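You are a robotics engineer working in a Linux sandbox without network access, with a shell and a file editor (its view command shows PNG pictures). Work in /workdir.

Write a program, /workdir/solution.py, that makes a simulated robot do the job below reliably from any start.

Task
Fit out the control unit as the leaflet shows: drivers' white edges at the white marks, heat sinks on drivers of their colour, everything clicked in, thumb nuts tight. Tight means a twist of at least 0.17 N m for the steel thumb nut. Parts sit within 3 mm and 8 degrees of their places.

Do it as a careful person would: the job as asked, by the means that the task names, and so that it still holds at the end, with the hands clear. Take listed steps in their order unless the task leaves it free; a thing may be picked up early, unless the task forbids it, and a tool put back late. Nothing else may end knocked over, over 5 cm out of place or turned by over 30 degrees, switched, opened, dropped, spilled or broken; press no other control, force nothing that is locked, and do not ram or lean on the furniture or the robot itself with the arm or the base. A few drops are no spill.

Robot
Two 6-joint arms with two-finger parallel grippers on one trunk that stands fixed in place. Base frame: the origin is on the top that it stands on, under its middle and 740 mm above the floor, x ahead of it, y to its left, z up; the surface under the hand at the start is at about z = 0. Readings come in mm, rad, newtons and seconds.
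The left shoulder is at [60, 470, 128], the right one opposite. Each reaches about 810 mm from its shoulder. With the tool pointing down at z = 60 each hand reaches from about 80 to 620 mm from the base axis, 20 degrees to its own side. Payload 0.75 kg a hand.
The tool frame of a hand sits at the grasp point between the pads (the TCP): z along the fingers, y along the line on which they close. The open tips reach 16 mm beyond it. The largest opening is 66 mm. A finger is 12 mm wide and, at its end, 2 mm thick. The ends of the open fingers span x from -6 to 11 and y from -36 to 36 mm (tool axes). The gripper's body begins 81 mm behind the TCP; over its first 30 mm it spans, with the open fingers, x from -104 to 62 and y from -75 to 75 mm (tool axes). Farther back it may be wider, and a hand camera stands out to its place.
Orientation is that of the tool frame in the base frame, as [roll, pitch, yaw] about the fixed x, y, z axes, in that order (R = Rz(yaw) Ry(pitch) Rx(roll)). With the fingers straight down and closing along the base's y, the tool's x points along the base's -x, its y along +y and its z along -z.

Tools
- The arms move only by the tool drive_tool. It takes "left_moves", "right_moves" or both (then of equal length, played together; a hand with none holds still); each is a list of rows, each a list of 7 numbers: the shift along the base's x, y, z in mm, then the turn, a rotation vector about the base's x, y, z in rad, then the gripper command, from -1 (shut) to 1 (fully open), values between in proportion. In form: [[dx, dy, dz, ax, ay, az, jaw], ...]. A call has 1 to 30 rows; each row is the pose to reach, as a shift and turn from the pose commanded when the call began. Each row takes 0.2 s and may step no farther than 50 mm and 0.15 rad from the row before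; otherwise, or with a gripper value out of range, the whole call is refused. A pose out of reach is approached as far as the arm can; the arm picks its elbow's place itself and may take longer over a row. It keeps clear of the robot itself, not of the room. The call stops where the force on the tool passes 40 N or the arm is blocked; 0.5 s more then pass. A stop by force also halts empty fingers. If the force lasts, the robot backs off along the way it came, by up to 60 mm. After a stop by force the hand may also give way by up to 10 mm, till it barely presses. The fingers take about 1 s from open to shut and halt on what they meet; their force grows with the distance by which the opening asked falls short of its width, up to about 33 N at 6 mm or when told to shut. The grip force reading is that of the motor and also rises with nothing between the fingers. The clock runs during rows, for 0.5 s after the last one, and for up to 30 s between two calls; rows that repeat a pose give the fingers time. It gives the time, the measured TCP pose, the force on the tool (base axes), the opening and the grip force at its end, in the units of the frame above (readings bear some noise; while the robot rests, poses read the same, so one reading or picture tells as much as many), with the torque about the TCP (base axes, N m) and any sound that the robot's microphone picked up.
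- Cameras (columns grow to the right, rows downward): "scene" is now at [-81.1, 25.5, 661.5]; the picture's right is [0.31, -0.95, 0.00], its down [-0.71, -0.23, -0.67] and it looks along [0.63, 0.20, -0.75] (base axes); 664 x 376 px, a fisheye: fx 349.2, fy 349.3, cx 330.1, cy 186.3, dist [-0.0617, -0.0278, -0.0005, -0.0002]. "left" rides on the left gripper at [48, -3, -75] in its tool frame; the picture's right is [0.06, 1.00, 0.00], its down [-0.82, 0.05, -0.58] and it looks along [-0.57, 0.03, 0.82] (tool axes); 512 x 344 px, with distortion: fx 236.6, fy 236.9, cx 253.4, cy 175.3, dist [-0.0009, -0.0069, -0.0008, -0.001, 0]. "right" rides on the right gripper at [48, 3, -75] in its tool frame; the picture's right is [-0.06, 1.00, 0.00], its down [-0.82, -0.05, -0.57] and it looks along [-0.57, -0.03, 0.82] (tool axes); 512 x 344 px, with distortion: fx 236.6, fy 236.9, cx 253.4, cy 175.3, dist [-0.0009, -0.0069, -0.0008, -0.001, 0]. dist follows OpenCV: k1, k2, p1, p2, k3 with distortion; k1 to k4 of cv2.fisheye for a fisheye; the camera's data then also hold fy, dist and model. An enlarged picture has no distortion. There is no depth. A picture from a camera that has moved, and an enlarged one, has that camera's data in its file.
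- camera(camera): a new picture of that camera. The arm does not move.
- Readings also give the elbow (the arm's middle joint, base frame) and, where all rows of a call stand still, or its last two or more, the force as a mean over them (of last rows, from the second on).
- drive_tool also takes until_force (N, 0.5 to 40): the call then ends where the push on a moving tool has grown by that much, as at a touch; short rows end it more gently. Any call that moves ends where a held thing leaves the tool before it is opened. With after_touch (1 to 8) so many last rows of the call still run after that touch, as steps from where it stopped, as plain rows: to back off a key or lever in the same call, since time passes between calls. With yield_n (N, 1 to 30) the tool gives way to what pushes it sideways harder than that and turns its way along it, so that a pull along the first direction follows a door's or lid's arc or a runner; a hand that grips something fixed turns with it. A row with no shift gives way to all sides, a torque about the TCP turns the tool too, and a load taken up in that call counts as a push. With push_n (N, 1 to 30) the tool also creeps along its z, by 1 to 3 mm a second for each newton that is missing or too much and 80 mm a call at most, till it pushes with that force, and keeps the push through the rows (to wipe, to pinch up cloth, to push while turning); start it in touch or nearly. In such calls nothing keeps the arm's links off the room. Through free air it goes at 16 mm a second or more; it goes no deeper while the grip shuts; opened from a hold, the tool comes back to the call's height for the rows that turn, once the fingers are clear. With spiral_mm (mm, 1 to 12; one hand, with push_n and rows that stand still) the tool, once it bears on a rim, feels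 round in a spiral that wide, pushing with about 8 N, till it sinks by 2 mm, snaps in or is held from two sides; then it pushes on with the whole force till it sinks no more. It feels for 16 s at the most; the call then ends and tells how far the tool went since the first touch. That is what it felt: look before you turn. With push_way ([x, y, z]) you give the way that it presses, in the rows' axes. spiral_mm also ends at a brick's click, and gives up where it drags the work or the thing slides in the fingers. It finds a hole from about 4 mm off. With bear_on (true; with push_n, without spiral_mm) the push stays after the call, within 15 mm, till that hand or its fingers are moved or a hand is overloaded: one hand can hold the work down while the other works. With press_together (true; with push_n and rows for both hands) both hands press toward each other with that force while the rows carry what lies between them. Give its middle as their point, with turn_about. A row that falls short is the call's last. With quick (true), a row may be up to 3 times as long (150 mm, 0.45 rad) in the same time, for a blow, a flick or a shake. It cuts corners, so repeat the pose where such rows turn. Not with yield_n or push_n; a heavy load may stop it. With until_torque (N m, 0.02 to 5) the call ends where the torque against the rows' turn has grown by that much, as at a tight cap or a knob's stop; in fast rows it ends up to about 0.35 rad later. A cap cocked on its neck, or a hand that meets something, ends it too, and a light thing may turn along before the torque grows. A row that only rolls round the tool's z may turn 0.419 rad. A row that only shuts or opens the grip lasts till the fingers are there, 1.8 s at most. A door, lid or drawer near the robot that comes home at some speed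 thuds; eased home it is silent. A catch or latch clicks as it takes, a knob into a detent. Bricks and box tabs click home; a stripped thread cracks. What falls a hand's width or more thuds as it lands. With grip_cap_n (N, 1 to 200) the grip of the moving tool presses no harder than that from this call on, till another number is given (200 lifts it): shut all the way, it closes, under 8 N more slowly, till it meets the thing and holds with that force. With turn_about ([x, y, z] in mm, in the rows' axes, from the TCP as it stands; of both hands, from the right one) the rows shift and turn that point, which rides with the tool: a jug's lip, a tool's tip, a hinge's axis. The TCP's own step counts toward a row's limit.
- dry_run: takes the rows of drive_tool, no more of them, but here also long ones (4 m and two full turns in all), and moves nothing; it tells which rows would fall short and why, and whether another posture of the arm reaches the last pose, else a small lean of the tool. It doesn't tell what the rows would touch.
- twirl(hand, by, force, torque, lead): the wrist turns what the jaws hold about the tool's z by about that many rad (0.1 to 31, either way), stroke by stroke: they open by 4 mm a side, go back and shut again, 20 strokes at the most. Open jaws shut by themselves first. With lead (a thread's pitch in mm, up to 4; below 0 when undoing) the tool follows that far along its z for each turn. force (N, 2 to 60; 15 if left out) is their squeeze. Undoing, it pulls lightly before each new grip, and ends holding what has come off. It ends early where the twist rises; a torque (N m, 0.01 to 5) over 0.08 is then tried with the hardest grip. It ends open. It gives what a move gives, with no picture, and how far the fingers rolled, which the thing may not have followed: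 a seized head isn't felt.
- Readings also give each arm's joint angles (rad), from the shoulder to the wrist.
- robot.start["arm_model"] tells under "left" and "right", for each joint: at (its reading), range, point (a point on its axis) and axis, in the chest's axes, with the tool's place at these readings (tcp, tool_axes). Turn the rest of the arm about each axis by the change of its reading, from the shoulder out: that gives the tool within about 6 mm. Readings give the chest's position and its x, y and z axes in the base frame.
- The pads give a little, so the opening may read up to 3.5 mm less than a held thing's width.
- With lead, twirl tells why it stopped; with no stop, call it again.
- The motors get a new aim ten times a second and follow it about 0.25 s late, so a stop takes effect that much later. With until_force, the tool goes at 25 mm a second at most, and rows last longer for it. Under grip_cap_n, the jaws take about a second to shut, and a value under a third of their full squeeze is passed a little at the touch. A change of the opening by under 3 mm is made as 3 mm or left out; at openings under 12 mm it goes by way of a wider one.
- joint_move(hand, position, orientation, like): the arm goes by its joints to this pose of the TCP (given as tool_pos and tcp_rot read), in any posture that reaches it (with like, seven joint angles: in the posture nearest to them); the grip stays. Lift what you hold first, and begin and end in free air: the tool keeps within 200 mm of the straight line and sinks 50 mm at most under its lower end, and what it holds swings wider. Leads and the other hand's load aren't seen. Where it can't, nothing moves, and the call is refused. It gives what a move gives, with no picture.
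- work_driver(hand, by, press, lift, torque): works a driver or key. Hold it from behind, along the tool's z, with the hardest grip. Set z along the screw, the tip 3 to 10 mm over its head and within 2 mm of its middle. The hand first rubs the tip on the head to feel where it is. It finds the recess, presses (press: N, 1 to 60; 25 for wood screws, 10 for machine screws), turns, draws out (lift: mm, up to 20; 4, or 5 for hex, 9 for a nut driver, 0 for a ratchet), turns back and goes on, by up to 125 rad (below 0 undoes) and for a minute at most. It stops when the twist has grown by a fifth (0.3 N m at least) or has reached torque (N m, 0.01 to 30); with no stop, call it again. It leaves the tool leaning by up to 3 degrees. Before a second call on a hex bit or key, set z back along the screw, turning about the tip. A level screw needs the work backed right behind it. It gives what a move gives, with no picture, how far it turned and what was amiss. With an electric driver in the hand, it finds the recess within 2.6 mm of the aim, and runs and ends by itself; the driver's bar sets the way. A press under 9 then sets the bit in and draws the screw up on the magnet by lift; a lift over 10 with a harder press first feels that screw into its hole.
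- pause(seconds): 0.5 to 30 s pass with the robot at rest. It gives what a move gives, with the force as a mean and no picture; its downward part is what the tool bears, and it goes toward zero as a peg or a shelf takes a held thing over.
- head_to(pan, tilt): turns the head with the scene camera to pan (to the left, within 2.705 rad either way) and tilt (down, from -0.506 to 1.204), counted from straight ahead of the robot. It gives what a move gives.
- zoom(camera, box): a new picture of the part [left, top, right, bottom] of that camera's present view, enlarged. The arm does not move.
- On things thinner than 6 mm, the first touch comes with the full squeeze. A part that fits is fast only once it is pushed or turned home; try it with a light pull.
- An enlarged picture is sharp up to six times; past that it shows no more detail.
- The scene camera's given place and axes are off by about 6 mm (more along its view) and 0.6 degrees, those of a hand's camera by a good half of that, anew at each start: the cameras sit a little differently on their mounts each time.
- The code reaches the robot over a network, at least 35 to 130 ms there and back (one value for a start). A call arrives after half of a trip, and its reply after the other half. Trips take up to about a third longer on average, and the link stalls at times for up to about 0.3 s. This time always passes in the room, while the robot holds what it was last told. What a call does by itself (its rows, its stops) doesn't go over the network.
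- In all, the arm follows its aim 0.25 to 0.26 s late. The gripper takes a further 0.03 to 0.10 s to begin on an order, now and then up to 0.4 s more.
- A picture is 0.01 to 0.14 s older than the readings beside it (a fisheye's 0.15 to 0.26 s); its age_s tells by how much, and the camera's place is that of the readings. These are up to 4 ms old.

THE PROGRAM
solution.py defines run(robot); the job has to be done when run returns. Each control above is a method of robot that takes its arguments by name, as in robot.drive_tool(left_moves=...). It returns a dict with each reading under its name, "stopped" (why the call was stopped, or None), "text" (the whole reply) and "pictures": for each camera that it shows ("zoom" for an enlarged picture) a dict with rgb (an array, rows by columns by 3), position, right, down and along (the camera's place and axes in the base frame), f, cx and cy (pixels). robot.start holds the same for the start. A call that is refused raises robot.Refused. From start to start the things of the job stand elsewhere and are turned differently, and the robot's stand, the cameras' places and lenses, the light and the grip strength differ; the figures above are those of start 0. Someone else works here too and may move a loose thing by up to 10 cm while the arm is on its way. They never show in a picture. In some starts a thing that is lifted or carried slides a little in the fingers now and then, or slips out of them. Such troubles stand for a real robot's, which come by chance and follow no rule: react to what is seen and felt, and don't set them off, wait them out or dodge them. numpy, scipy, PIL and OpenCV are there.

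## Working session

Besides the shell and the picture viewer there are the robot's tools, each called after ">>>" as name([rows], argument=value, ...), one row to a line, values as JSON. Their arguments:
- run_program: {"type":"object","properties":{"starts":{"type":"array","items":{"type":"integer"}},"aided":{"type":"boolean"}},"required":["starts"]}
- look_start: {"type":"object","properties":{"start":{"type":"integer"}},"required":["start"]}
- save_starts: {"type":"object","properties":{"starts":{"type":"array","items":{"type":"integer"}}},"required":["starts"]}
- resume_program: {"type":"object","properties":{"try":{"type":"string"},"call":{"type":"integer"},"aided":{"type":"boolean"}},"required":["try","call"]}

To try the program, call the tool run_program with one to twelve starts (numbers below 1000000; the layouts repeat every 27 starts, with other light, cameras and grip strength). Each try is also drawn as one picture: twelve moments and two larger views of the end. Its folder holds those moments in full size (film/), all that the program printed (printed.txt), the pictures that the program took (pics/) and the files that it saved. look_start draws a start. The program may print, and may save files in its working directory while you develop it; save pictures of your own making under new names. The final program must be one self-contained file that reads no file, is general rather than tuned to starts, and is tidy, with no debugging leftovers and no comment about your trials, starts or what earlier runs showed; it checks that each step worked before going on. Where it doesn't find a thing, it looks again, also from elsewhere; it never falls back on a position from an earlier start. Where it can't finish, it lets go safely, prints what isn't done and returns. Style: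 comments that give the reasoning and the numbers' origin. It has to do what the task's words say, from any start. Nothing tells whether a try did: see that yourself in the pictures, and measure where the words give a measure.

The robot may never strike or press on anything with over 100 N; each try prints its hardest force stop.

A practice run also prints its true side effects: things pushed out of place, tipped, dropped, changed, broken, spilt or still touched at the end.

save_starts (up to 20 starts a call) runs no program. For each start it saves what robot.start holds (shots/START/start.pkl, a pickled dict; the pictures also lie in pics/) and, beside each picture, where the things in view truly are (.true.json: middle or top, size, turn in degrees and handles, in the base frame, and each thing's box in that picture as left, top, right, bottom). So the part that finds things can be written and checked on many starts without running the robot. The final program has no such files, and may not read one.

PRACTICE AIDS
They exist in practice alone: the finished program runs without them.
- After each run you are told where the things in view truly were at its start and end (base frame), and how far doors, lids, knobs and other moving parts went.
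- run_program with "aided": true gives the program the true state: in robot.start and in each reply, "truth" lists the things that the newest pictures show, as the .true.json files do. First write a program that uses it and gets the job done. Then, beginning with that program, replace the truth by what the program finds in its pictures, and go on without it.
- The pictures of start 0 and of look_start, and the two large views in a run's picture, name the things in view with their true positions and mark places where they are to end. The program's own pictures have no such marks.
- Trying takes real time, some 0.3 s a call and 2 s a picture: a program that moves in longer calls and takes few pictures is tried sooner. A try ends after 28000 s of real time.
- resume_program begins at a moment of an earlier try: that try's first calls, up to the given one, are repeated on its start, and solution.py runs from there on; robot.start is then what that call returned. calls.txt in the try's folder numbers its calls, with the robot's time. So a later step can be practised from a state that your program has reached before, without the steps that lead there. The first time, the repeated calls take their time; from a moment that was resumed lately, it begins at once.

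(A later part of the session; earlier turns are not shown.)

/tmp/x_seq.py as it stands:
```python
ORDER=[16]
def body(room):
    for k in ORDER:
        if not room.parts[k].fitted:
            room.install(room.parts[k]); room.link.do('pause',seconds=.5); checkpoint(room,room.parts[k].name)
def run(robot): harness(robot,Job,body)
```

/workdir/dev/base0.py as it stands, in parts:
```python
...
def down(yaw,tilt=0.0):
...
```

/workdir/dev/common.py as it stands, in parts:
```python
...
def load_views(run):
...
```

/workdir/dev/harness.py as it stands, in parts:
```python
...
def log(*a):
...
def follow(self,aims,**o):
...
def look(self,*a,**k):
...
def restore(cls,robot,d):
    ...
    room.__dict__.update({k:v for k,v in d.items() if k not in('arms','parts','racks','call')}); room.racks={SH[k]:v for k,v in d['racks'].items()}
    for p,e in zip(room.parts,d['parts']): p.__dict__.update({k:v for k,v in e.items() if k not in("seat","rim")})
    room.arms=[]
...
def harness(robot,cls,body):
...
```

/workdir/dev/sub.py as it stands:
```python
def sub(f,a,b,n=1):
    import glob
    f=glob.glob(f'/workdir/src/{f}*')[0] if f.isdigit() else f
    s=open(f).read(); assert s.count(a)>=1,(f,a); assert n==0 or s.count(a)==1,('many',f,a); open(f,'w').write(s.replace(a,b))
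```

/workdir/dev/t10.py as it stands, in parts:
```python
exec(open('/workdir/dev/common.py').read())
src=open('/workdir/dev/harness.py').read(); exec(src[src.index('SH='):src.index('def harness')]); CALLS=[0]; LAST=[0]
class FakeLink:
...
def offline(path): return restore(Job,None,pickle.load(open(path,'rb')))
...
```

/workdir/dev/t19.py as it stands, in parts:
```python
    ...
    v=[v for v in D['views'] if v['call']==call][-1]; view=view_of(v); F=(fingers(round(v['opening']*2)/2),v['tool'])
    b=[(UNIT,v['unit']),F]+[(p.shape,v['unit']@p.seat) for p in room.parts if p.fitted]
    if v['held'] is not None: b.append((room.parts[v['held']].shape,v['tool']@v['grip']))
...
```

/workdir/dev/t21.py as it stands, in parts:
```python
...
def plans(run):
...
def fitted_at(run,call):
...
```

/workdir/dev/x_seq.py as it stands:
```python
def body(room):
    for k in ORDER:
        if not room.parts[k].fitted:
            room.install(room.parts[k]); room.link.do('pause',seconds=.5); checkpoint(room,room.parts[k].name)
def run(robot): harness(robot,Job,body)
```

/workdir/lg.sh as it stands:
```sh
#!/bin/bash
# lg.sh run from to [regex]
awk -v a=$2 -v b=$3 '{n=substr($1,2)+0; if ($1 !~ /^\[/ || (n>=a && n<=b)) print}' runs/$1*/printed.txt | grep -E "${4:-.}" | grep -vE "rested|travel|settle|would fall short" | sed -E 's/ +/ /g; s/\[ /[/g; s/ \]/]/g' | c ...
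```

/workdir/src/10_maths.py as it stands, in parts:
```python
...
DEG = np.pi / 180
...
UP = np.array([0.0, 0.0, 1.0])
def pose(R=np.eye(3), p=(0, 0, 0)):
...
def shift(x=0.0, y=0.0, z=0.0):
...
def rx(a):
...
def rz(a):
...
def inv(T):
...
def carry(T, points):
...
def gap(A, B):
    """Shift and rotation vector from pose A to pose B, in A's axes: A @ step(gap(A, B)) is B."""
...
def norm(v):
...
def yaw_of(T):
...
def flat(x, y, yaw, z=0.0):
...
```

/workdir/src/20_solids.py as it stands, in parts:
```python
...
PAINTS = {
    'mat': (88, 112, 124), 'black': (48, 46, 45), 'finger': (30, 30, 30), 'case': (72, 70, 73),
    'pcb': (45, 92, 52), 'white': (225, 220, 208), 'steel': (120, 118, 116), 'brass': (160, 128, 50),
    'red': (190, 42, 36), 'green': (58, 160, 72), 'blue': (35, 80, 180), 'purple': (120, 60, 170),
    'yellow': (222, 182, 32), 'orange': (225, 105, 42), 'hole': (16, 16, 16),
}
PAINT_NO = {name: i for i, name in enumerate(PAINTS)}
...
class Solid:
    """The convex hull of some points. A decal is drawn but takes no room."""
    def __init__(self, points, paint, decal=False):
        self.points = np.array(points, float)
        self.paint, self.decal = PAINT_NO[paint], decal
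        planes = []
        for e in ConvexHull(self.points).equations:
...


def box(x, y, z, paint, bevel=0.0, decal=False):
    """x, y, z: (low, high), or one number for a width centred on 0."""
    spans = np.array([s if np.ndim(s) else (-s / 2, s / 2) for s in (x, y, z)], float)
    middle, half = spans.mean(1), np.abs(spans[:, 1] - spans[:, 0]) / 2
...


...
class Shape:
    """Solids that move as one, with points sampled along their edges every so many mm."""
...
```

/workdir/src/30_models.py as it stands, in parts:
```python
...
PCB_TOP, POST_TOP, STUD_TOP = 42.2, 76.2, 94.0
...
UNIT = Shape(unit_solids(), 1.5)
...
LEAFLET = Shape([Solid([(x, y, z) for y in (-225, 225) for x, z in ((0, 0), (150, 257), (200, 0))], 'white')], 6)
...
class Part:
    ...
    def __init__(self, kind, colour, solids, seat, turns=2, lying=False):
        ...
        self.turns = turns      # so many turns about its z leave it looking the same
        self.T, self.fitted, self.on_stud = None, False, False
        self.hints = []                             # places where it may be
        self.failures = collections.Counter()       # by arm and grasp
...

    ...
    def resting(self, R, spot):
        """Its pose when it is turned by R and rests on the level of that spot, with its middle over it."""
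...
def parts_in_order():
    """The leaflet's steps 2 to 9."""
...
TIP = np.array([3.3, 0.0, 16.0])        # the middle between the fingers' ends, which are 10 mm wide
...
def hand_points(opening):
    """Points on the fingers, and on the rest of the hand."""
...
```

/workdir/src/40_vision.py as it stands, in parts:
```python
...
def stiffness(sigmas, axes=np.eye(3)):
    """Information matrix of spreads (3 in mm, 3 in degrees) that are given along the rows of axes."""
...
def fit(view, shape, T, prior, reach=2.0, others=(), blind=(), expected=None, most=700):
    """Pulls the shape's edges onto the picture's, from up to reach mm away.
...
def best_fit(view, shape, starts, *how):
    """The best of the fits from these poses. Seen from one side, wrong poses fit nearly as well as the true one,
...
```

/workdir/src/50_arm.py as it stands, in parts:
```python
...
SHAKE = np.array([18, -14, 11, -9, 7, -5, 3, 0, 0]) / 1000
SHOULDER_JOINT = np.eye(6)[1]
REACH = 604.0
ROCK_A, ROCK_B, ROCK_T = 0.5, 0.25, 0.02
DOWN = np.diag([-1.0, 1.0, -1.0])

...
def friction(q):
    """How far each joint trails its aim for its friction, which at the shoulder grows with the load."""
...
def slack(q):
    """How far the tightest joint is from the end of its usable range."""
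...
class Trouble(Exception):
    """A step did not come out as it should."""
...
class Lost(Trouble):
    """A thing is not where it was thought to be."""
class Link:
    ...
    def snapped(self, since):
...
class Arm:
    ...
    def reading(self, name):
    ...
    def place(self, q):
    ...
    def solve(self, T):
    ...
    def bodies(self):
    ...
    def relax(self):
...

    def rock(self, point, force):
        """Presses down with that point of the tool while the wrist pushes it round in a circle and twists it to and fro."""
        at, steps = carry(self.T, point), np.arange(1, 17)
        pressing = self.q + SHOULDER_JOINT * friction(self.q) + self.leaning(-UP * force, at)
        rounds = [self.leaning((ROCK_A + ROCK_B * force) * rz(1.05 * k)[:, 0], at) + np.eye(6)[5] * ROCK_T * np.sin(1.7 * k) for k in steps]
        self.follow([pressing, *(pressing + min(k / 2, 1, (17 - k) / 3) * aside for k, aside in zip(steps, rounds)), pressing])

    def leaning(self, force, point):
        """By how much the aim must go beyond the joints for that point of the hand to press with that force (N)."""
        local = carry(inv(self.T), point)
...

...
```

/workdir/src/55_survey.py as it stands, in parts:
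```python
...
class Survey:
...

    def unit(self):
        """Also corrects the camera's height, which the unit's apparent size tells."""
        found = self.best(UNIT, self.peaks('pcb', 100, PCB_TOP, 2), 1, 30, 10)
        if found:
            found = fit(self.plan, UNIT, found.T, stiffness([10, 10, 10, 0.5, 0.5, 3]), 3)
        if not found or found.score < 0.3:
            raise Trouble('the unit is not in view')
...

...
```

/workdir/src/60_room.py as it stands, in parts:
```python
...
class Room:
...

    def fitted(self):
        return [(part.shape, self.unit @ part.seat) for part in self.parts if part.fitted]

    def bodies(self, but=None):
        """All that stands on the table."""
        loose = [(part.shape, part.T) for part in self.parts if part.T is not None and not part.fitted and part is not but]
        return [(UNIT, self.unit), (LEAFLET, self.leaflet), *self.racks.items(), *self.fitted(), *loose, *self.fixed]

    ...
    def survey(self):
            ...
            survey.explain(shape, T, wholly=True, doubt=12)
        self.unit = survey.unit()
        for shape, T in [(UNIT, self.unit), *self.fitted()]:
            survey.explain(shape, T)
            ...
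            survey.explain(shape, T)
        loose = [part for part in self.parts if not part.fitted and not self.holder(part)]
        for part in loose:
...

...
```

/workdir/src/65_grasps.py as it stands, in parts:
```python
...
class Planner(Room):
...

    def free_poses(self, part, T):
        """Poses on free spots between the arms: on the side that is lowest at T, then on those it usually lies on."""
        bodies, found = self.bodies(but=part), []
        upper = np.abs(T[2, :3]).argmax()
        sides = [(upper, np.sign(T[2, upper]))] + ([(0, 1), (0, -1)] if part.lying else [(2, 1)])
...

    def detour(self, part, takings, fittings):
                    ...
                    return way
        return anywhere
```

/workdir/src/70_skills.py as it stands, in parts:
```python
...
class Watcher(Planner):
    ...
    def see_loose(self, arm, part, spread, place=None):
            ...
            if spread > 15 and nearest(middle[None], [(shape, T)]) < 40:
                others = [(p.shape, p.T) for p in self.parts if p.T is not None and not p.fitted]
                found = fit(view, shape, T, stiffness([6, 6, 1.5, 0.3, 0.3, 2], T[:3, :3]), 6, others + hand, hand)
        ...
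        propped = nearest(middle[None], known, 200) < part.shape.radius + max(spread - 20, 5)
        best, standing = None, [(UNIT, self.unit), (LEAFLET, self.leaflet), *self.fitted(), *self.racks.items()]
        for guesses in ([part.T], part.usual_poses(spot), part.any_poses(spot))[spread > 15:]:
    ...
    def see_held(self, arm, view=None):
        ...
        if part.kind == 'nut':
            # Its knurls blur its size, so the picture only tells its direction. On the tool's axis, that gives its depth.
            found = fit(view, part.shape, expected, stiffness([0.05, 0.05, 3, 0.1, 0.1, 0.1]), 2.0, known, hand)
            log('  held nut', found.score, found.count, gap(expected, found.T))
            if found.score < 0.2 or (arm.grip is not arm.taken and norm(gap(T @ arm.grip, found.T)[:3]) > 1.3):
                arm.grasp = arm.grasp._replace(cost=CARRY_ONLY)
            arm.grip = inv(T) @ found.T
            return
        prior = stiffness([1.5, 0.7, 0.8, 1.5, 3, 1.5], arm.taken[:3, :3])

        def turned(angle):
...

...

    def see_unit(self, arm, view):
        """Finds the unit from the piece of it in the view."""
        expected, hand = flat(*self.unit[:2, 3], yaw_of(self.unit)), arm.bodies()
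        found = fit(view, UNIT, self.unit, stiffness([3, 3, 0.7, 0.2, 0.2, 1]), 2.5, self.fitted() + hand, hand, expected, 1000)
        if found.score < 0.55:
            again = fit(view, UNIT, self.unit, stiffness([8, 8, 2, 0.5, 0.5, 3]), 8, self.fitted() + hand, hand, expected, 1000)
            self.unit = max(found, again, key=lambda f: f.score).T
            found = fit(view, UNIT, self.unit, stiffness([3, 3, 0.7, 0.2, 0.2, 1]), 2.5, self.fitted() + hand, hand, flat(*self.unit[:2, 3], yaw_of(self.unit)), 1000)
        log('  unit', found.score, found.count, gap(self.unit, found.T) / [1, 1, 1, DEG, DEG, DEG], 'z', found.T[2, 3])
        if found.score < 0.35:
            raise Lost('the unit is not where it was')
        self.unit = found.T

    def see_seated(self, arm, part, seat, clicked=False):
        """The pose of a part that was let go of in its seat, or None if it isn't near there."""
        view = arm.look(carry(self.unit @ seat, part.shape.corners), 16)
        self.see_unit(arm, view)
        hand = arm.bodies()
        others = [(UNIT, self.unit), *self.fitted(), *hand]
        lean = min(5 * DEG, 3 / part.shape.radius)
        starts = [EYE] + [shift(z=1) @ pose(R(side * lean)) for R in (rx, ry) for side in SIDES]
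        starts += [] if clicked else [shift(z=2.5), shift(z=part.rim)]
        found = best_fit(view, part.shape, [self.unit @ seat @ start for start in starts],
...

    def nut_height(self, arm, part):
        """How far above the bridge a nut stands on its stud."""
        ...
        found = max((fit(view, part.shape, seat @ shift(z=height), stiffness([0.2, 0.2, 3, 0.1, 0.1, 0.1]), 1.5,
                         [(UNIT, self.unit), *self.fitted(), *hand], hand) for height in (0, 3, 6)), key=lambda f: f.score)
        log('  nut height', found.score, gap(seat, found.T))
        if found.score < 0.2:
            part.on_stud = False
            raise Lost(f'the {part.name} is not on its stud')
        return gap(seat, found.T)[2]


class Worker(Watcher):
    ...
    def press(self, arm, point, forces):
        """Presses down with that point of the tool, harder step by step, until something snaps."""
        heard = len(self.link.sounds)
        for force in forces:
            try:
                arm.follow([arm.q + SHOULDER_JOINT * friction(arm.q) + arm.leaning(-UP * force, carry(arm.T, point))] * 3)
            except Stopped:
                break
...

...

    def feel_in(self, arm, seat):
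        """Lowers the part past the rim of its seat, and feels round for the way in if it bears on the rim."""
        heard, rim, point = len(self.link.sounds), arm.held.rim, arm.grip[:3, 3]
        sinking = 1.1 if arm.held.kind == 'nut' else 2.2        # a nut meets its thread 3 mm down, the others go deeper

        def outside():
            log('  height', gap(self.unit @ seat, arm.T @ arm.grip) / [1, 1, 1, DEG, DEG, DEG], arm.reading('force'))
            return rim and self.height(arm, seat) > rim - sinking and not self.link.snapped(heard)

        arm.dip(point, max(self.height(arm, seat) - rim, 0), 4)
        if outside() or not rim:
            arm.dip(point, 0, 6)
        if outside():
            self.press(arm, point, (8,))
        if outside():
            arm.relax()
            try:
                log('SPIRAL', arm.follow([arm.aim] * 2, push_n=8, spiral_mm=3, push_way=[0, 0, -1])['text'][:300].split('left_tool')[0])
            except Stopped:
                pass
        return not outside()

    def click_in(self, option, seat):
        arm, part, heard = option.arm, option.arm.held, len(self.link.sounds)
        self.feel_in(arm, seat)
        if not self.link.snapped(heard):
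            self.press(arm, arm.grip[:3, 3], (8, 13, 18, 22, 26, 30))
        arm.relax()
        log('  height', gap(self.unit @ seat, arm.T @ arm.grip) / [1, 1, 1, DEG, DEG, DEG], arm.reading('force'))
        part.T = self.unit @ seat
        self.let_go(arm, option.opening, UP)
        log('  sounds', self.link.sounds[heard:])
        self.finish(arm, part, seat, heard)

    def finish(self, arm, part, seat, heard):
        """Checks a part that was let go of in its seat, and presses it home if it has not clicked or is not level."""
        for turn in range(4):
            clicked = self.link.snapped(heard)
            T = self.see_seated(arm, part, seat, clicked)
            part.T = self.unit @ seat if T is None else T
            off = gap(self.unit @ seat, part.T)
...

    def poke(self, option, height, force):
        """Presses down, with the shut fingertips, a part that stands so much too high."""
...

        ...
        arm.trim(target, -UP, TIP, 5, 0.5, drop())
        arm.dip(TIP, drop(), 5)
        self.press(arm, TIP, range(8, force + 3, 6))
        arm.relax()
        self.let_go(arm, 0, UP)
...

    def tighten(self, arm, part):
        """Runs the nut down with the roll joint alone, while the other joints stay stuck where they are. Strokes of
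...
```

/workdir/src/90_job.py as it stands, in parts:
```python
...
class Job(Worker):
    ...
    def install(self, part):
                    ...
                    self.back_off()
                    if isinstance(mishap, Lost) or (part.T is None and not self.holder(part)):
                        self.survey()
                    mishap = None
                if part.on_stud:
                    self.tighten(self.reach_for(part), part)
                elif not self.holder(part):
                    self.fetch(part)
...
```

```bash
cd /workdir && W=130 ./lg.sh 054 545 702 'height|HEARD|press|seated|TROUBLE|PLAN|TRUE|held|unit' | cut -c1-120
```

```text
[552] unit 0.81 334 [-0.51 -0.64 0.38 0.04 -0.02 -0.01] z -0.04
[552] held red fuse 0.5 160 [-0.25 -0.27 0.88 0.06 -0.29 0.58] opening 3.9
[552] held again 0.52 153 [-1.38 0.06 2. 2.27 3. 1.74]
[557] unit 0.83 319 [0.16 0.36 0.01 0.02 -0.03 0.1] z -0.04
[557] held red fuse 0.49 163 [-0.02 0.08 0.33 -0. 0.63 0.08] opening 3.9
[557] held again 0.56 165 [-0.82 0.16 2.19 0.37 -1.91 0.15]
[558] height [-0.28 -1.07 5.59 -1.42 0.22 -0.46] [-1.2, 3.0, 1.5]
[559] height [-0.27 -0.98 4.99 -1.42 0.22 -0.45] [-4.0, 4.2, 5.0]
[560] height [0.27 -1.4 2.73 -1.16 0.07 -0.47] [-0.3, -0.8, 11.1] rock 8
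[561] height [0.39 -0.93 1.36 -0.94 -0.04 -0.59] [-0.7, 0.0, 18.1] rock 10
[562] press 8 [-4.4, 4.6, 13.9] [293.89 167.21 56.02]
[563] press 13 [0.2, 0.2, 19.9] [293.79 167.2 56.02]
[564] HEARD snap
[564] press 18 [5.4, -3.9, 14.7] [293.69 167.03 53.39]
[565] height [0.22 -0.72 -1.37 -1.08 -0.02 -0.36] [1.9, -2.0, 0.0]
[568] unit 0.84 313 [-0.72 -0.3 -0.23 0.03 0.09 -0.14] z -0.27
[568] seated red fuse 0.45 271 [-0.23 0.28 0.3 0.45 -0.21 -0.2]
[569] TRUE red blade fuse [-68.82 -15.65 55.33] yaw 0 tilt 0
[569] PLAN blue fuse 2 left 1 21.92 28.1 left 21.92 26.24
[582] held blue fuse 0.79 340 [-0.04 0.11 -0.06 0.72 0.31 -0.13] opening 17.5
[583] TROUBLE the left arm has fallen short
[589] held blue fuse 0.64 327 [1.14 0.08 -1.19 0.48 -2.92 -0.03] opening 17.5
[593] PLAN blue fuse 3 right 1 20.0 20.08 left 0.0 0.09
[610] held blue fuse 0.76 277 [-0.37 0.11 0.94 0.33 -1.29 -0.17] opening 17.5
[614] held blue fuse 0.73 275 [-0.25 0.17 0.73 0.62 -1.2 -0.01] opening 17.5
[631] held blue fuse 0.58 163 [-0.12 0.19 -0.87 0.31 -1.02 0.12] opening 3.9
[631] held again 0.57 163 [-0.08 0.2 -0.95 0.35 -1.07 0.13]
[638] unit 0.8 444 [0.54 0.23 0.07 0.01 -0.13 0.01] z -0.2
[638] held blue fuse 0.51 169 [-0.15 0.29 -0.29 0.14 -1.93 -0.46] opening 3.9
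[638] held again 0.52 185 [-0.87 0.69 1.24 0.3 -4.74 -2.22]
[639] height [-0.15 -0.36 6.61 0.77 0.17 -0.58] [-4.6, 4.8, 5.3]
[640] height [-0.14 -0.44 6.51 0.81 0.12 -0.59] [-1.2, 2.2, 6.9]
[641] height [0.17 0.28 4.69 1.19 -0.01 -0.66] [0.9, -3.0, 9.2] rock 8
[642] height [0.58 0.69 3.39 1.58 0.09 -0.78] [-3.5, 1.5, 11.1] rock 10
[643] HEARD snap
[643] height [5.23 0.48 0.69 2.14 -1.07 -0.75] [0.2, 1.4, 19.5] rock 12
[644] height [5.33 0.39 0.69 2.14 -1.07 -0.75] [-1.8, 2.7, -5.5]
[647] unit 0.32 461 [-0.02 -0.03 0.01 -0.03 0.01 -0.] z -0.0
[647] TROUBLE the unit is not where it was
[673] PLAN blue fuse 3 left 0 0.0 0.35 left 0.0 0.09
[693] held blue fuse 0.24 155 [-0.09 -0.05 0.59 -0.38 1.57 0.25] opening 3.9
[693] held again 0.35 201 [-1.92 1.22 0.52 2.94 8.09 -0.86]
[698] unit 0.59 730 [1.11 2.82 -0.06 0.12 -0.19 -1.2] z -0.06
[698] held blue fuse 0.32 118 [-0.14 -0.2 0.03 -1.33 -1.74 0.39] opening 3.7
[698] held again 0.42 147 [4.24 -0.2 -5.98 -0.08 -32.3 1.82]
[701] unit 0.75 790 [-0.01 0.03 -0. 0.01 0.02 -0.] z 0.05
[701] held blue fuse 0.28 115 [0.05 -0.27 -0.5 -1.22 -2.15 0.7] opening 3.7
[701] held again 0.57 172 [2.38 -0.26 -5.59 -0.64 -24.68 1.5]
[701] TROUBLE the blue fuse has slid in the fingers
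```

```bash
cd /workdir && cat > /tmp/b.py <<'E'
exec(open('/workdir/dev/t10.py').read().split("if __name__")[0])
run='runs/054_start5'; D=load_views(run); room=offline(run+'/state_569.pkl'); v=D['views'][-1]; part=room.parts[9]; arm=room.arms[0]
room.unit=v['unit']; grip=v['grip']@pose(rx(25*DEG)); part.T=None
g=[g for g in grasps_of('fuse') if g.upright and g.cost==0][0]._replace(T=inv(grip))
T=v['tool']@grip; print(T)
rests=room.free_poses(part,T); print(len(rests))
for rest in rests[:4]:
    tool=shift(z=3)@rest@g.T; q=arm.solve(tool); print(rest[:3,3],tool[:3,2],slack(q),room.clearance(arm,q,14.4,room.bodies(but=part)),len(room.options(arm,part,[shift(z=3)@rest],[g],8)))
E
python3 /tmp/b.py; W=150 ./lg.sh 054 569 592 'PLAN|ASIDE|TEXT|TROUBLE|STOP'; grep -c dry_run runs/054_start5/calls.txt; sed -n '700,712p' runs/054_start5/calls.txt | tr '\n' ';'
```

```text
[[  0.047  -0.91    0.411 296.047]
 [  0.999   0.051  -0.002 148.379]
 [ -0.019   0.411   0.911  63.264]
 [  0.      0.      0.      1.   ]]
108
[195.  -25.    6.6] [ 0.023  0.907 -0.42 ] -0.5235070381889546 (np.float64(0.8300221482383705), np.float64(-6.595357445236726)) 0
[195.  -25.    6.6] [-0.023 -0.907 -0.42 ] 0.10632129331792095 (np.float64(0.6094809031444575), np.float64(-12.831958591574494)) 0
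[195.  -25.    6.6] [ 0.433 -0.798 -0.42 ] 0.03792933080732919 (np.float64(1.4048550958512749), np.float64(-9.72560199067317)) 0
[195.  -25.    6.6] [ 0.474  0.774 -0.42 ] -0.2773713723575981 (np.float64(-5.638943071807971), np.float64(-7.746017879837179)) 0
[569] PLAN blue fuse 2 left 1 21.92 28.1 left 21.92 26.24
[582] ASIDE blue fuse [197.56 -23.63 5.5]
[583] TEXT ['of reach, approached as far as the arm can: row 3 (row 3: the arm is stretched; short by 11.0 mm and 0.07 rad)']
[583] TROUBLE the left arm has fallen short
[586] ASIDE blue fuse [197.64 -23.81 5.5]
136
700 999.1 s drive_tool;701 999.2 s zoom;702 1000.8 s drive_tool;703 1001.8 s drive_tool;704 1003.5 s drive_tool;705 1007.4 s drive_tool;706 1008.4 s drive_tool;707 1010.1 s drive_tool;708 1014.0 s drive_tool;709 1014.9 s drive_tool;710 1016.7 s drive_tool;711 1020.7 s drive_tool;712 1021.6 s drive_tool;
```

```bash
cd /workdir && cat > /tmp/e.py <<'E'
exec(open('dev/sub.py').read())
import re
def between(f,a,b,new):
    import glob
    f=glob.glob(f'/workdir/src/{f}*')[0]; s=open(f).read(); i=s.index(a); j=s.index(b,i); open(f,'w').write(s[:i]+new+s[j:])
sub('30',"        self.T, self.fitted, self.on_stud = None, False, False\n","""        self.T = None
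        self.seated = self.clicked = self.fitted = False        # it was left in its seat; it snapped; it was checked there
""")
sub('60','''    def fitted(self):
        return [(part.shape, self.unit @ part.seat) for part in self.parts if part.fitted]
''','''    def seated(self, but=None):
        return [(part.shape, self.unit @ part.seat) for part in self.parts if part.seated and part is not but]
''')
sub('60','if part.T is not None and not part.fitted and part is not but]','if part.T is not None and part is not but]')
sub('60','*self.racks.items(), *self.fitted(), *loose','*self.racks.items(), *self.seated(but), *loose')
sub('60','''        self.unit = survey.unit()
        for shape, T in [(UNIT, self.unit), *self.fitted()]:''','''        self.unit = survey.unit([part for part in self.parts if part.seated])
        for shape, T in [(UNIT, self.unit), *self.seated()]:''')
sub('60','if not part.fitted and not self.holder(part)]','if not part.seated and not self.holder(part)]')
sub('20','''        self.paint, self.decal = PAINT_NO[paint], decal
''','''        self.paint, self.decal = PAINT_NO[paint], decal
''')
sub('20','''

def box(x, y, z''','''
    def moved(self, T):
        return Solid(carry(T, self.points), list(PAINTS)[self.paint], self.decal)


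def box(x, y, z''')
sub('55','''    def unit(self):
        """Also corrects the camera's height, which the unit's apparent size tells."""
        found = self.best(UNIT, self.peaks('pcb', 100, PCB_TOP, 2), 1, 30, 10)
        if found:
            found = fit(self.plan, UNIT, found.T, stiffness([10, 10, 10, 0.5, 0.5, 3]), 3)
''','''    def unit(self, parts):
        """The unit with these parts on it. Also corrects the camera's height, which the unit's apparent size tells."""
        shape = Shape(UNIT.solids + [solid.moved(part.seat) for part in parts for solid in part.shape.solids if solid.radius > 5], 1.5)
        found = self.best(shape, self.peaks('pcb', 100, PCB_TOP, 2), 1, 50, 10)
        if found:
            found = fit(self.plan, shape, found.T, stiffness([10, 10, 10, 0.5, 0.5, 3]), 3)
''')
sub('70','if p.T is not None and not p.fitted]','if p.T is not None]')
sub('70','(LEAFLET, self.leaflet), *self.fitted(), *self.racks.items()]','(LEAFLET, self.leaflet), *self.seated(), *self.racks.items()]')
between('70',"            # Its knurls blur its size","        prior = stiffness([1.5, 0.7",'''            # Its knurls blur its size, so the picture only tells its direction. On the tool's axis, that gives its depth.
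            found = best_fit(view, part.shape, [expected @ shift(z=z) for z in (0, -2, 2, -4, 4)],
                             stiffness([0.05, 0.05, 3, 0.1, 0.1, 0.1]), 1.5, known, hand)
            log('  held nut', found.score, found.count, gap(expected, found.T))
            if found.score < 0.25:
                arm.grasp = arm.grasp._replace(cost=CARRY_ONLY)
            arm.grip = inv(T) @ found.T
            return
''')
between('70',"    def see_unit(self","    def see_seated(self",'''    def see_unit(self, arm, view):
        """Finds the unit from the piece of it in the view. It is light, and may have slid by some mm under a push."""
        def level(T):
            return flat(*T[:2, 3], yaw_of(T))

        hand = arm.bodies()
        found = fit(view, UNIT, self.unit, stiffness([3, 3, 0.7, 0.2, 0.2, 1]), 2.5, self.seated() + hand, hand, level(self.unit), 1000)
        if found.score < 0.55:
            for step_xy in itertools.product((0, -5, 5, -10, 10), repeat=2):
                self.unit, before = shift(*step_xy) @ self.unit, self.unit
                again = fit(view, UNIT, self.unit, stiffness([8, 8, 0.7, 0.2, 0.2, 3]), 3.5, self.seated() + hand, hand, level(self.unit))
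                found, self.unit = max(found, again, key=lambda f: f.score - 0.05 * (f is again)), before
        log('  unit', found.score, found.count, gap(self.unit, found.T) / [1, 1, 1, DEG, DEG, DEG], 'z', found.T[2, 3])
        if found.score < 0.38:
            raise Lost('the unit is not where it was')
        self.unit = found.T

''')
sub('70','def see_seated(self, arm, part, seat, clicked=False):','def see_seated(self, arm, part):')
sub('70','''        view = arm.look(carry(self.unit @ seat, part.shape.corners), 16)
        self.see_unit(arm, view)
        hand = arm.bodies()
        others = [(UNIT, self.unit), *self.fitted(), *hand]
''','''        view = arm.look(carry(self.unit @ part.seat, part.shape.corners), 20)
        self.see_unit(arm, view)
        seat, hand = self.unit @ part.seat, arm.bodies()
''')
between('70',"        starts += [] if clicked","    def nut_height",'''        starts += [] if part.clicked else [shift(z=2.5), shift(z=part.rim)]
        found = best_fit(view, part.shape, [seat @ start for start in starts], stiffness([1, 1, 0.6 if part.clicked else 1.5, 3, 3, 3]),
                         1.5, [(UNIT, self.unit), *self.seated(part), *hand], hand)
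        log('  seated', part.name, found.score, found.count, gap(seat, found.T) / [1, 1, 1, DEG, DEG, DEG])
        return found.T if found.score > 0.4 else None

''')
sub('70','[(UNIT, self.unit), *self.fitted(), *hand], hand) for height','[(UNIT, self.unit), *self.seated(part), *hand], hand) for height')
sub('70','            part.on_stud = False\n','            part.seated = False\n')
between('70',"    def feel_in(self","    def poke(self",'''    def feel_in(self, arm, seat):
        """Lowers the part past the rim of its seat. Where it bears on the rim, it is lifted and tried a little aside."""
        part, point, heard = arm.held, arm.grip[:3, 3], len(self.link.sounds)
        probes = [np.zeros(3)] + [1.5 * rz(k * np.pi / 3)[:, 0] for k in (0, 3, 1, 4, 2, 5)]
        # A nut's depth in the fingers is unsure, so a first touch beside the hole finds the stud's top.
        probes, top = ([np.array([2.6, 0, 0])] + probes, -np.inf) if part.kind == 'nut' else (probes, part.rim)

        def inside():
            log('  height', gap(self.unit @ seat, arm.T @ arm.grip) / [1, 1, 1, DEG, DEG, DEG], arm.reading('force'))
            return self.height(arm, seat) < top - 1.8 or self.link.snapped(heard)

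        for k, probe in enumerate(probes):
            for _ in range(4):
                if k and self.height(arm, seat) < top + 1.5:
                    arm.dip(point, self.height(arm, seat) - top - 4, 0)
            if probe.any() or k:
                arm.trim(self.unit @ seat @ shift(*probe) @ shift(z=part.rim) @ inv(arm.grip), -UP, point, part.shape.radius, 0.3,
                         self.height(arm, seat) - part.rim)
            arm.dip(point, max(self.height(arm, seat) - part.rim, 0), 4)
            if not inside():
                arm.dip(point, 0, 6)
            if not inside() and part.rim and top > -np.inf:
                arm.rock(point, 8)
            if inside() or not part.rim:
                return
            top = max(top, self.height(arm, seat))
        self.give_up(arm)

    def give_up(self, arm):
        """After two such tries the part is laid down and taken anew."""
        arm.grasp = arm.grasp._replace(cost=arm.grasp.cost + CARRY_ONLY / 2)
        raise Trouble(f'the {arm.held.name} does not go in')

    def leave(self, arm, opening):
        """Lets go of a part in its seat."""
        arm.held.seated = True
        arm.relax()
        self.let_go(arm, opening, UP)

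    def click_in(self, option, seat):
        arm, part, heard = option.arm, option.arm.held, len(self.link.sounds)
        point = arm.grip[:3, 3]

        def stalled():
            log('  height', gap(self.unit @ seat, arm.T @ arm.grip) / [1, 1, 1, DEG, DEG, DEG], arm.reading('force'))
            # The sockets' funnels end about 3 mm above the seat, and their catches are 2 mm above it.
            return part.rim and self.height(arm, seat) > 2.6 and not self.link.snapped(heard)

        try:
            self.feel_in(arm, seat)
            if stalled():
                arm.dip(point, 0, 8)
            # Pins bind in a funnel rather than slide down it; rocking walks them down.
            for force in (8, 10, 10, 12, 12, 14, 14):
                if stalled():
                    arm.rock(point, force)
            if not self.link.snapped(heard):
                self.press(arm, point, (8, 13, 18) if self.height(arm, seat) > 4 else (8, 13, 18, 22, 26, 30))
            if stalled():
                self.give_up(arm)
        except Trouble:
            if not self.link.snapped(heard):
                raise
        part.clicked = self.link.snapped(heard)
        log('  sounds', self.link.sounds[heard:])
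        self.leave(arm, option.opening)
        self.finish(arm, part)

    def finish(self, arm, part):
        """Checks a part that was left in its seat, and presses it home if it has not clicked or is not level."""
        for turn in range(4):
            T = self.see_seated(arm, part)
            seat = self.unit @ part.seat
            off = gap(seat, seat if T is None else T)
            if part.clicked and T is not None and norm(off[:3]) < (2, 2.5, 3, 3)[turn] and norm(off[3:]) < (4.5, 6, 8, 8)[turn] * DEG:
                break
            pokes = [o for a in self.arms for o in self.options(a, part, [seat], pokes_of(part, off[3:]), 12)]
            if turn == 3 - part.clicked or not pokes or norm(off[:2]) > 2.5 or off[2] > max(part.rim - 1, 3.5):
                break
            arm = self.poke(part, min(pokes, key=lambda o: o.cost + 5 * (o.arm is not arm)), off[2])
        # What has clicked holds fast: pulling at it would only drag the unit.
        part.fitted = part.clicked
        if not part.fitted:
            part.seated, part.T = False, seat if T is None else T
            raise Trouble(f'the {part.name} has not clicked in')

''')
sub('70','def poke(self, option, height, force):','def poke(self, part, option, height):')
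sub('70','''        arm.dip(TIP, drop(), 5)
        self.press(arm, TIP, range(8, force + 3, 6))
''','''        heard = len(self.link.sounds)
        arm.dip(TIP, drop(), 5)
        self.press(arm, TIP, (8, 14) if part.clicked else (8, 14, 20, 26, 32))
        part.clicked |= self.link.snapped(heard)
''')
between('70',"        arm.relax()\n        part.T = self.unit @ seat\n        self.let_go(arm, option.opening, UP)\n        T = self.see_seated","    def tighten(self",'''        self.leave(arm, option.opening)
        self.check_bridge(arm, part)

    def check_bridge(self, arm, part):
        T = self.see_seated(arm, part)
        seat = self.unit @ part.seat
        part.fitted = T is not None and np.abs(carry(inv(seat) @ T, part.shape.corners) - part.shape.corners).max() < 3
        if not part.fitted:
            part.seated, part.T = False, seat if T is None else T
            raise Trouble(f'the {part.name} has not gone down on the studs')

    def screw_on(self, option, seat):
        arm, part = option.arm, option.arm.held
        self.feel_in(arm, seat)
        arm.held, part.seated = None, True
        self.tighten(arm, part)

    def return_to(self, part):
        """Goes on with a part that was left in its seat when a mishap came in between."""
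        options = self.fittings(part)
        if not options:
            raise Trouble(f'no hand reaches the {part.name}')
        arm, seat = options[0].arm, inv(self.unit) @ options[0].T
        point, level = TIP * [0, 0, 1], carry(options[0].T, (0, 0, 6.5))[2]

        def target():
            return self.unit @ seat @ options[0].grasp.T

        self.park(self.other(arm))
        arm.open_to(NUT_OPENING + 6)
        self.travel(arm, arm.dipped(arm.solve(target()), point, level + 50))
        if part.kind != 'nut':
            arm.follow([arm.aim] * 2)
            return (self.check_bridge if part.kind == 'bridge' else self.finish)(arm, part)
        for height in (45, 20):
            arm.come_in(arm.place(arm.dipped(arm.solve(target()), point, level + height)), -UP)
            self.nut_height(arm, part)
        arm.trim(target(), -UP, point, 15, 0.7, carry(arm.T, point)[2] - level)
        arm.dip(point, carry(arm.T, point)[2] - level, 0)
        arm.open_to(0)
        self.tighten(arm, part)

''')
sub('90','''                if part.on_stud:
                    self.tighten(self.reach_for(part), part)
''','''                if part.seated:
                    self.return_to(part)
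''')
sub('90','(part.T is None and not self.holder(part))','(part.T is None and not part.seated and not self.holder(part))')
# one round a call
between('50',"    def rock(self","    def leaning(self",'''    def rock(self, point, force):
        """Presses down with that point of the tool, while the wrist pushes it round in a circle and twists it to and
        fro. Sideways it takes some 0.3 of the push to move a pin down a funnel; more would slide the unit."""
        at, ramp = carry(self.T, point), (0.5, 1, 1, 1, 1, 1, 1, 1, 0.7, 0.3)
        pressing = self.q + SHOULDER_JOINT * friction(self.q) + self.leaning(-UP * force, at)
        self.follow([pressing] + [pressing + share * (self.leaning(0.3 * force * rz(1.05 * k)[:, 0], at) + ROLL_JOINT * 0.02 * np.sin(1.7 * k))
                                  for k, share in enumerate(ramp)] + [pressing])

''')
sub('50','ROCK_A, ROCK_B, ROCK_T = 0.5, 0.25, 0.02\n','')
sub('50','SHOULDER_JOINT = np.eye(6)[1]','SHOULDER_JOINT, ROLL_JOINT = np.eye(6)[[1, 5]]')
# laying down
between('65',"    def free_poses(self","        return anywhere",'''    def free_poses(self, part, T, hand):
        """Poses on free spots between the arms: on the side that is lowest at T, then on those it usually lies on,
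        and at last just as it hangs in a hand that points along hand and is turned upright."""
        bodies, found = self.bodies(but=part), []
        upper = np.abs(T[2, :3]).argmax()
        sides = [(upper, np.sign(T[2, upper]))] + ([(0, 1), (0, -1)] if part.lying else [(2, 1)])
        for up in [sign * T[:3, axis] for axis, sign in dict.fromkeys(sides)] + [-hand]:
            level, rests = Rotation.align_vectors([UP], [up])[0].as_matrix() @ T[:3, :3], []
            for yaw in np.arange(12) * np.pi / 6:
                spots = []
                for x, y in itertools.product(range(120, 440, 25), range(-200, 201, 25)):
                    rest = part.resting(rz(yaw) @ level, (x, y, 0))
                    room = nearest(carry(rest, part.shape.edge_at[::25]), bodies, 45)
                    if room > 12:
                        spots.append((np.hypot(x - 180, 2.5 * y) / 10 - room + norm(gap(T, rest)[3:]), rest))
                spots.sort(key=lambda entry: entry[0])
                rests += spots[:24:8]
            yield from (rest for _, rest in sorted(rests, key=lambda entry: entry[0]))

    def detour(self, part, takings, fittings):
        """A way to take the part and to lay it down where a route begins, or failing that anywhere: (taking, laying) or None."""
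        def layings(taking, rest):
            # If the fingertips reach past the part, it is let go of that much above the table.
            rest = rest @ inv(takings[0].T) @ taking.T
            below = -carry(rest @ taking.grasp.T, hand_points(round(taking.grasp.width + 10))[0])[:, 2].min()
            return self.options(taking.arm, part, [shift(z=max(below + 1, 0)) @ rest], [taking.grasp], 8)

        anywhere = None
        for rest in self.free_poses(part, takings[0].T, (takings[0].T @ takings[0].grasp.T)[:3, 2]) if takings else ():
            ways = [(taking, laying) for taking in takings[:40] for laying in layings(taking, rest)]
            if ways:
                way = min(ways, key=lambda way: way[0].cost + way[1].cost)
                anywhere = anywhere or way
                if self.route(part, self.takings(part, rest), fittings):
                    return way
''')
sub('65',"bodies, found = self.bodies(but=part), []\n        upper","bodies = self.bodies(but=part)\n        upper")
sub('dev/harness.py','''p.__dict__.update({k:v for k,v in e.items() if k not in("seat","rim")})''','''p.__dict__.update({k:v for k,v in e.items() if k not in("seat","rim")}); p.seated=p.seated or p.fitted; p.T=None if p.seated else p.T''')
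E
python3 /tmp/e.py; grep -n "fitted()\|on_stud\|reach_for" src/*.py; sed -i 's/p.fitted\]/p.seated]/' dev/t19.py; cat >> dev/t21.py <<'E'
E
cat > /tmp/c.py <<'E'
exec(open('dev/t21.py').read().split("if __name__")[0])
for run,calls in (('runs/050_start3',(17,1157)),('runs/050_start13',(17,806,2300,2400)),('runs/050_start5',(682,)),('runs/054_start5',(600,))):
    P=list(plans(run))
    for c in calls:
        c,ps=min(P,key=lambda p:abs(p[0]-c)); d=fitted_at(run,c); parts=[p for p,e in zip(parts_in_order(),d['parts']) if e['fitted']] if d else []
        s=Survey(stitched(ps[0],ps[1:])); t=time.time()
        try: T=s.unit(parts); print(run,c,len(parts),T[:2,3],yaw_of(T)/DEG,s.plan.T[2,3],time.time()-t)
        except Trouble as e: print(run,c,len(parts),e)
E
python3 /tmp/c.py
```

```text
src/70_skills.py:461:    def set_on_studs(self, option, seat):
src/90_job.py:51:        {'bridge': self.set_on_studs, 'nut': self.screw_on}.get(part.kind, self.click_in)(fittings[0], seat)
runs/050_start3 17 0 [417.818  80.277] 86.17405759496408 646.8129137874931 1.014392614364624
runs/050_start3 1157 15 [411.592  83.819] 81.45735538393558 646.391404252441 1.8802909851074219
runs/050_start13 17 0 [261.408  39.67 ] -172.17857211626804 651.2201367682333 0.9931631088256836
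runs/050_start13 806 8 [259.886  44.886] -169.26535550474037 651.3073996859189 1.4662392139434814
runs/050_start13 2438 13 [277.653  66.438] -171.19732153654152 651.5314693111893 1.7725262641906738
runs/050_start13 2438 13 [277.653  66.438] -171.19732153654152 651.5314693111893 1.7859745025634766
runs/050_start5 682 8 [357.74  296.603] -87.32761649122351 649.562479053899 1.4794526100158691
runs/054_start5 711 9 [320.804 101.852] -91.41388847378906 651.0683665310112 1.4996838569641113
```

```bash
cd /workdir && ls && wc -l src/* && cat build.sh seq.sh && cat dev/x_all.py
```

```text
__pycache__
build.sh
dev
lg.sh
m.png
m2.png
pics
runs
seq.sh
shots
show_truth.py
solution.py
src
start0
    88 src/10_maths.py
   120 src/20_solids.py
   204 src/30_models.py
   171 src/40_vision.py
   133 src/45_search.py
   360 src/50_arm.py
   144 src/55_survey.py
   206 src/60_room.py
   184 src/65_grasps.py
   560 src/70_skills.py
   110 src/90_job.py
  2280 total
#!/bin/bash
# build.sh experiment.py [state.pkl]: src + harness + experiment -> solution.py
cd /workdir; cat src/[0-9]*.py dev/harness.py > solution.py
if [ -n "$2" ]; then echo "STATE='$(base64 -w0 $2)'" >> solution.py; else echo "STATE=None" >> solution.py; fi
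cat $1 >> solution.py; python3 -m py_compile solution.py && wc -l solution.py
#!/bin/bash
# seq.sh "order" [state]
cd /workdir; (echo "ORDER=$1"; cat dev/x_seq.py) > /tmp/x_seq.py; ./build.sh /tmp/x_seq.py $2
LIMIT[0]=450
def body(room):
    report=[]
    for k,part in enumerate(room.parts):
        if part.fitted or (part.kind=='sink' and not room.parts[k-4].fitted) or (k>14 and not room.parts[14].fitted): continue
        c=CALLS[0]; n=len(TROUBLES)
        try: room.install(part)
        except (Trouble,SystemError) as e:
            log('FAILED',part.name,e); LAST[0]=CALLS[0]; room.clear_hands()
        room.link.do('pause',seconds=.5); checkpoint(room,part.name); report.append(f"{k}:{CALLS[0]-c}{'!'*(len(TROUBLES)-n)}{'' if part.fitted else ' FAILED'}")
    room.clear_hands(); room.link.robot.camera(camera='scene'); print('\n'*3+' '*1500); print('REPORT',' '.join(report))
def run(robot): harness(robot,Job,body)
```

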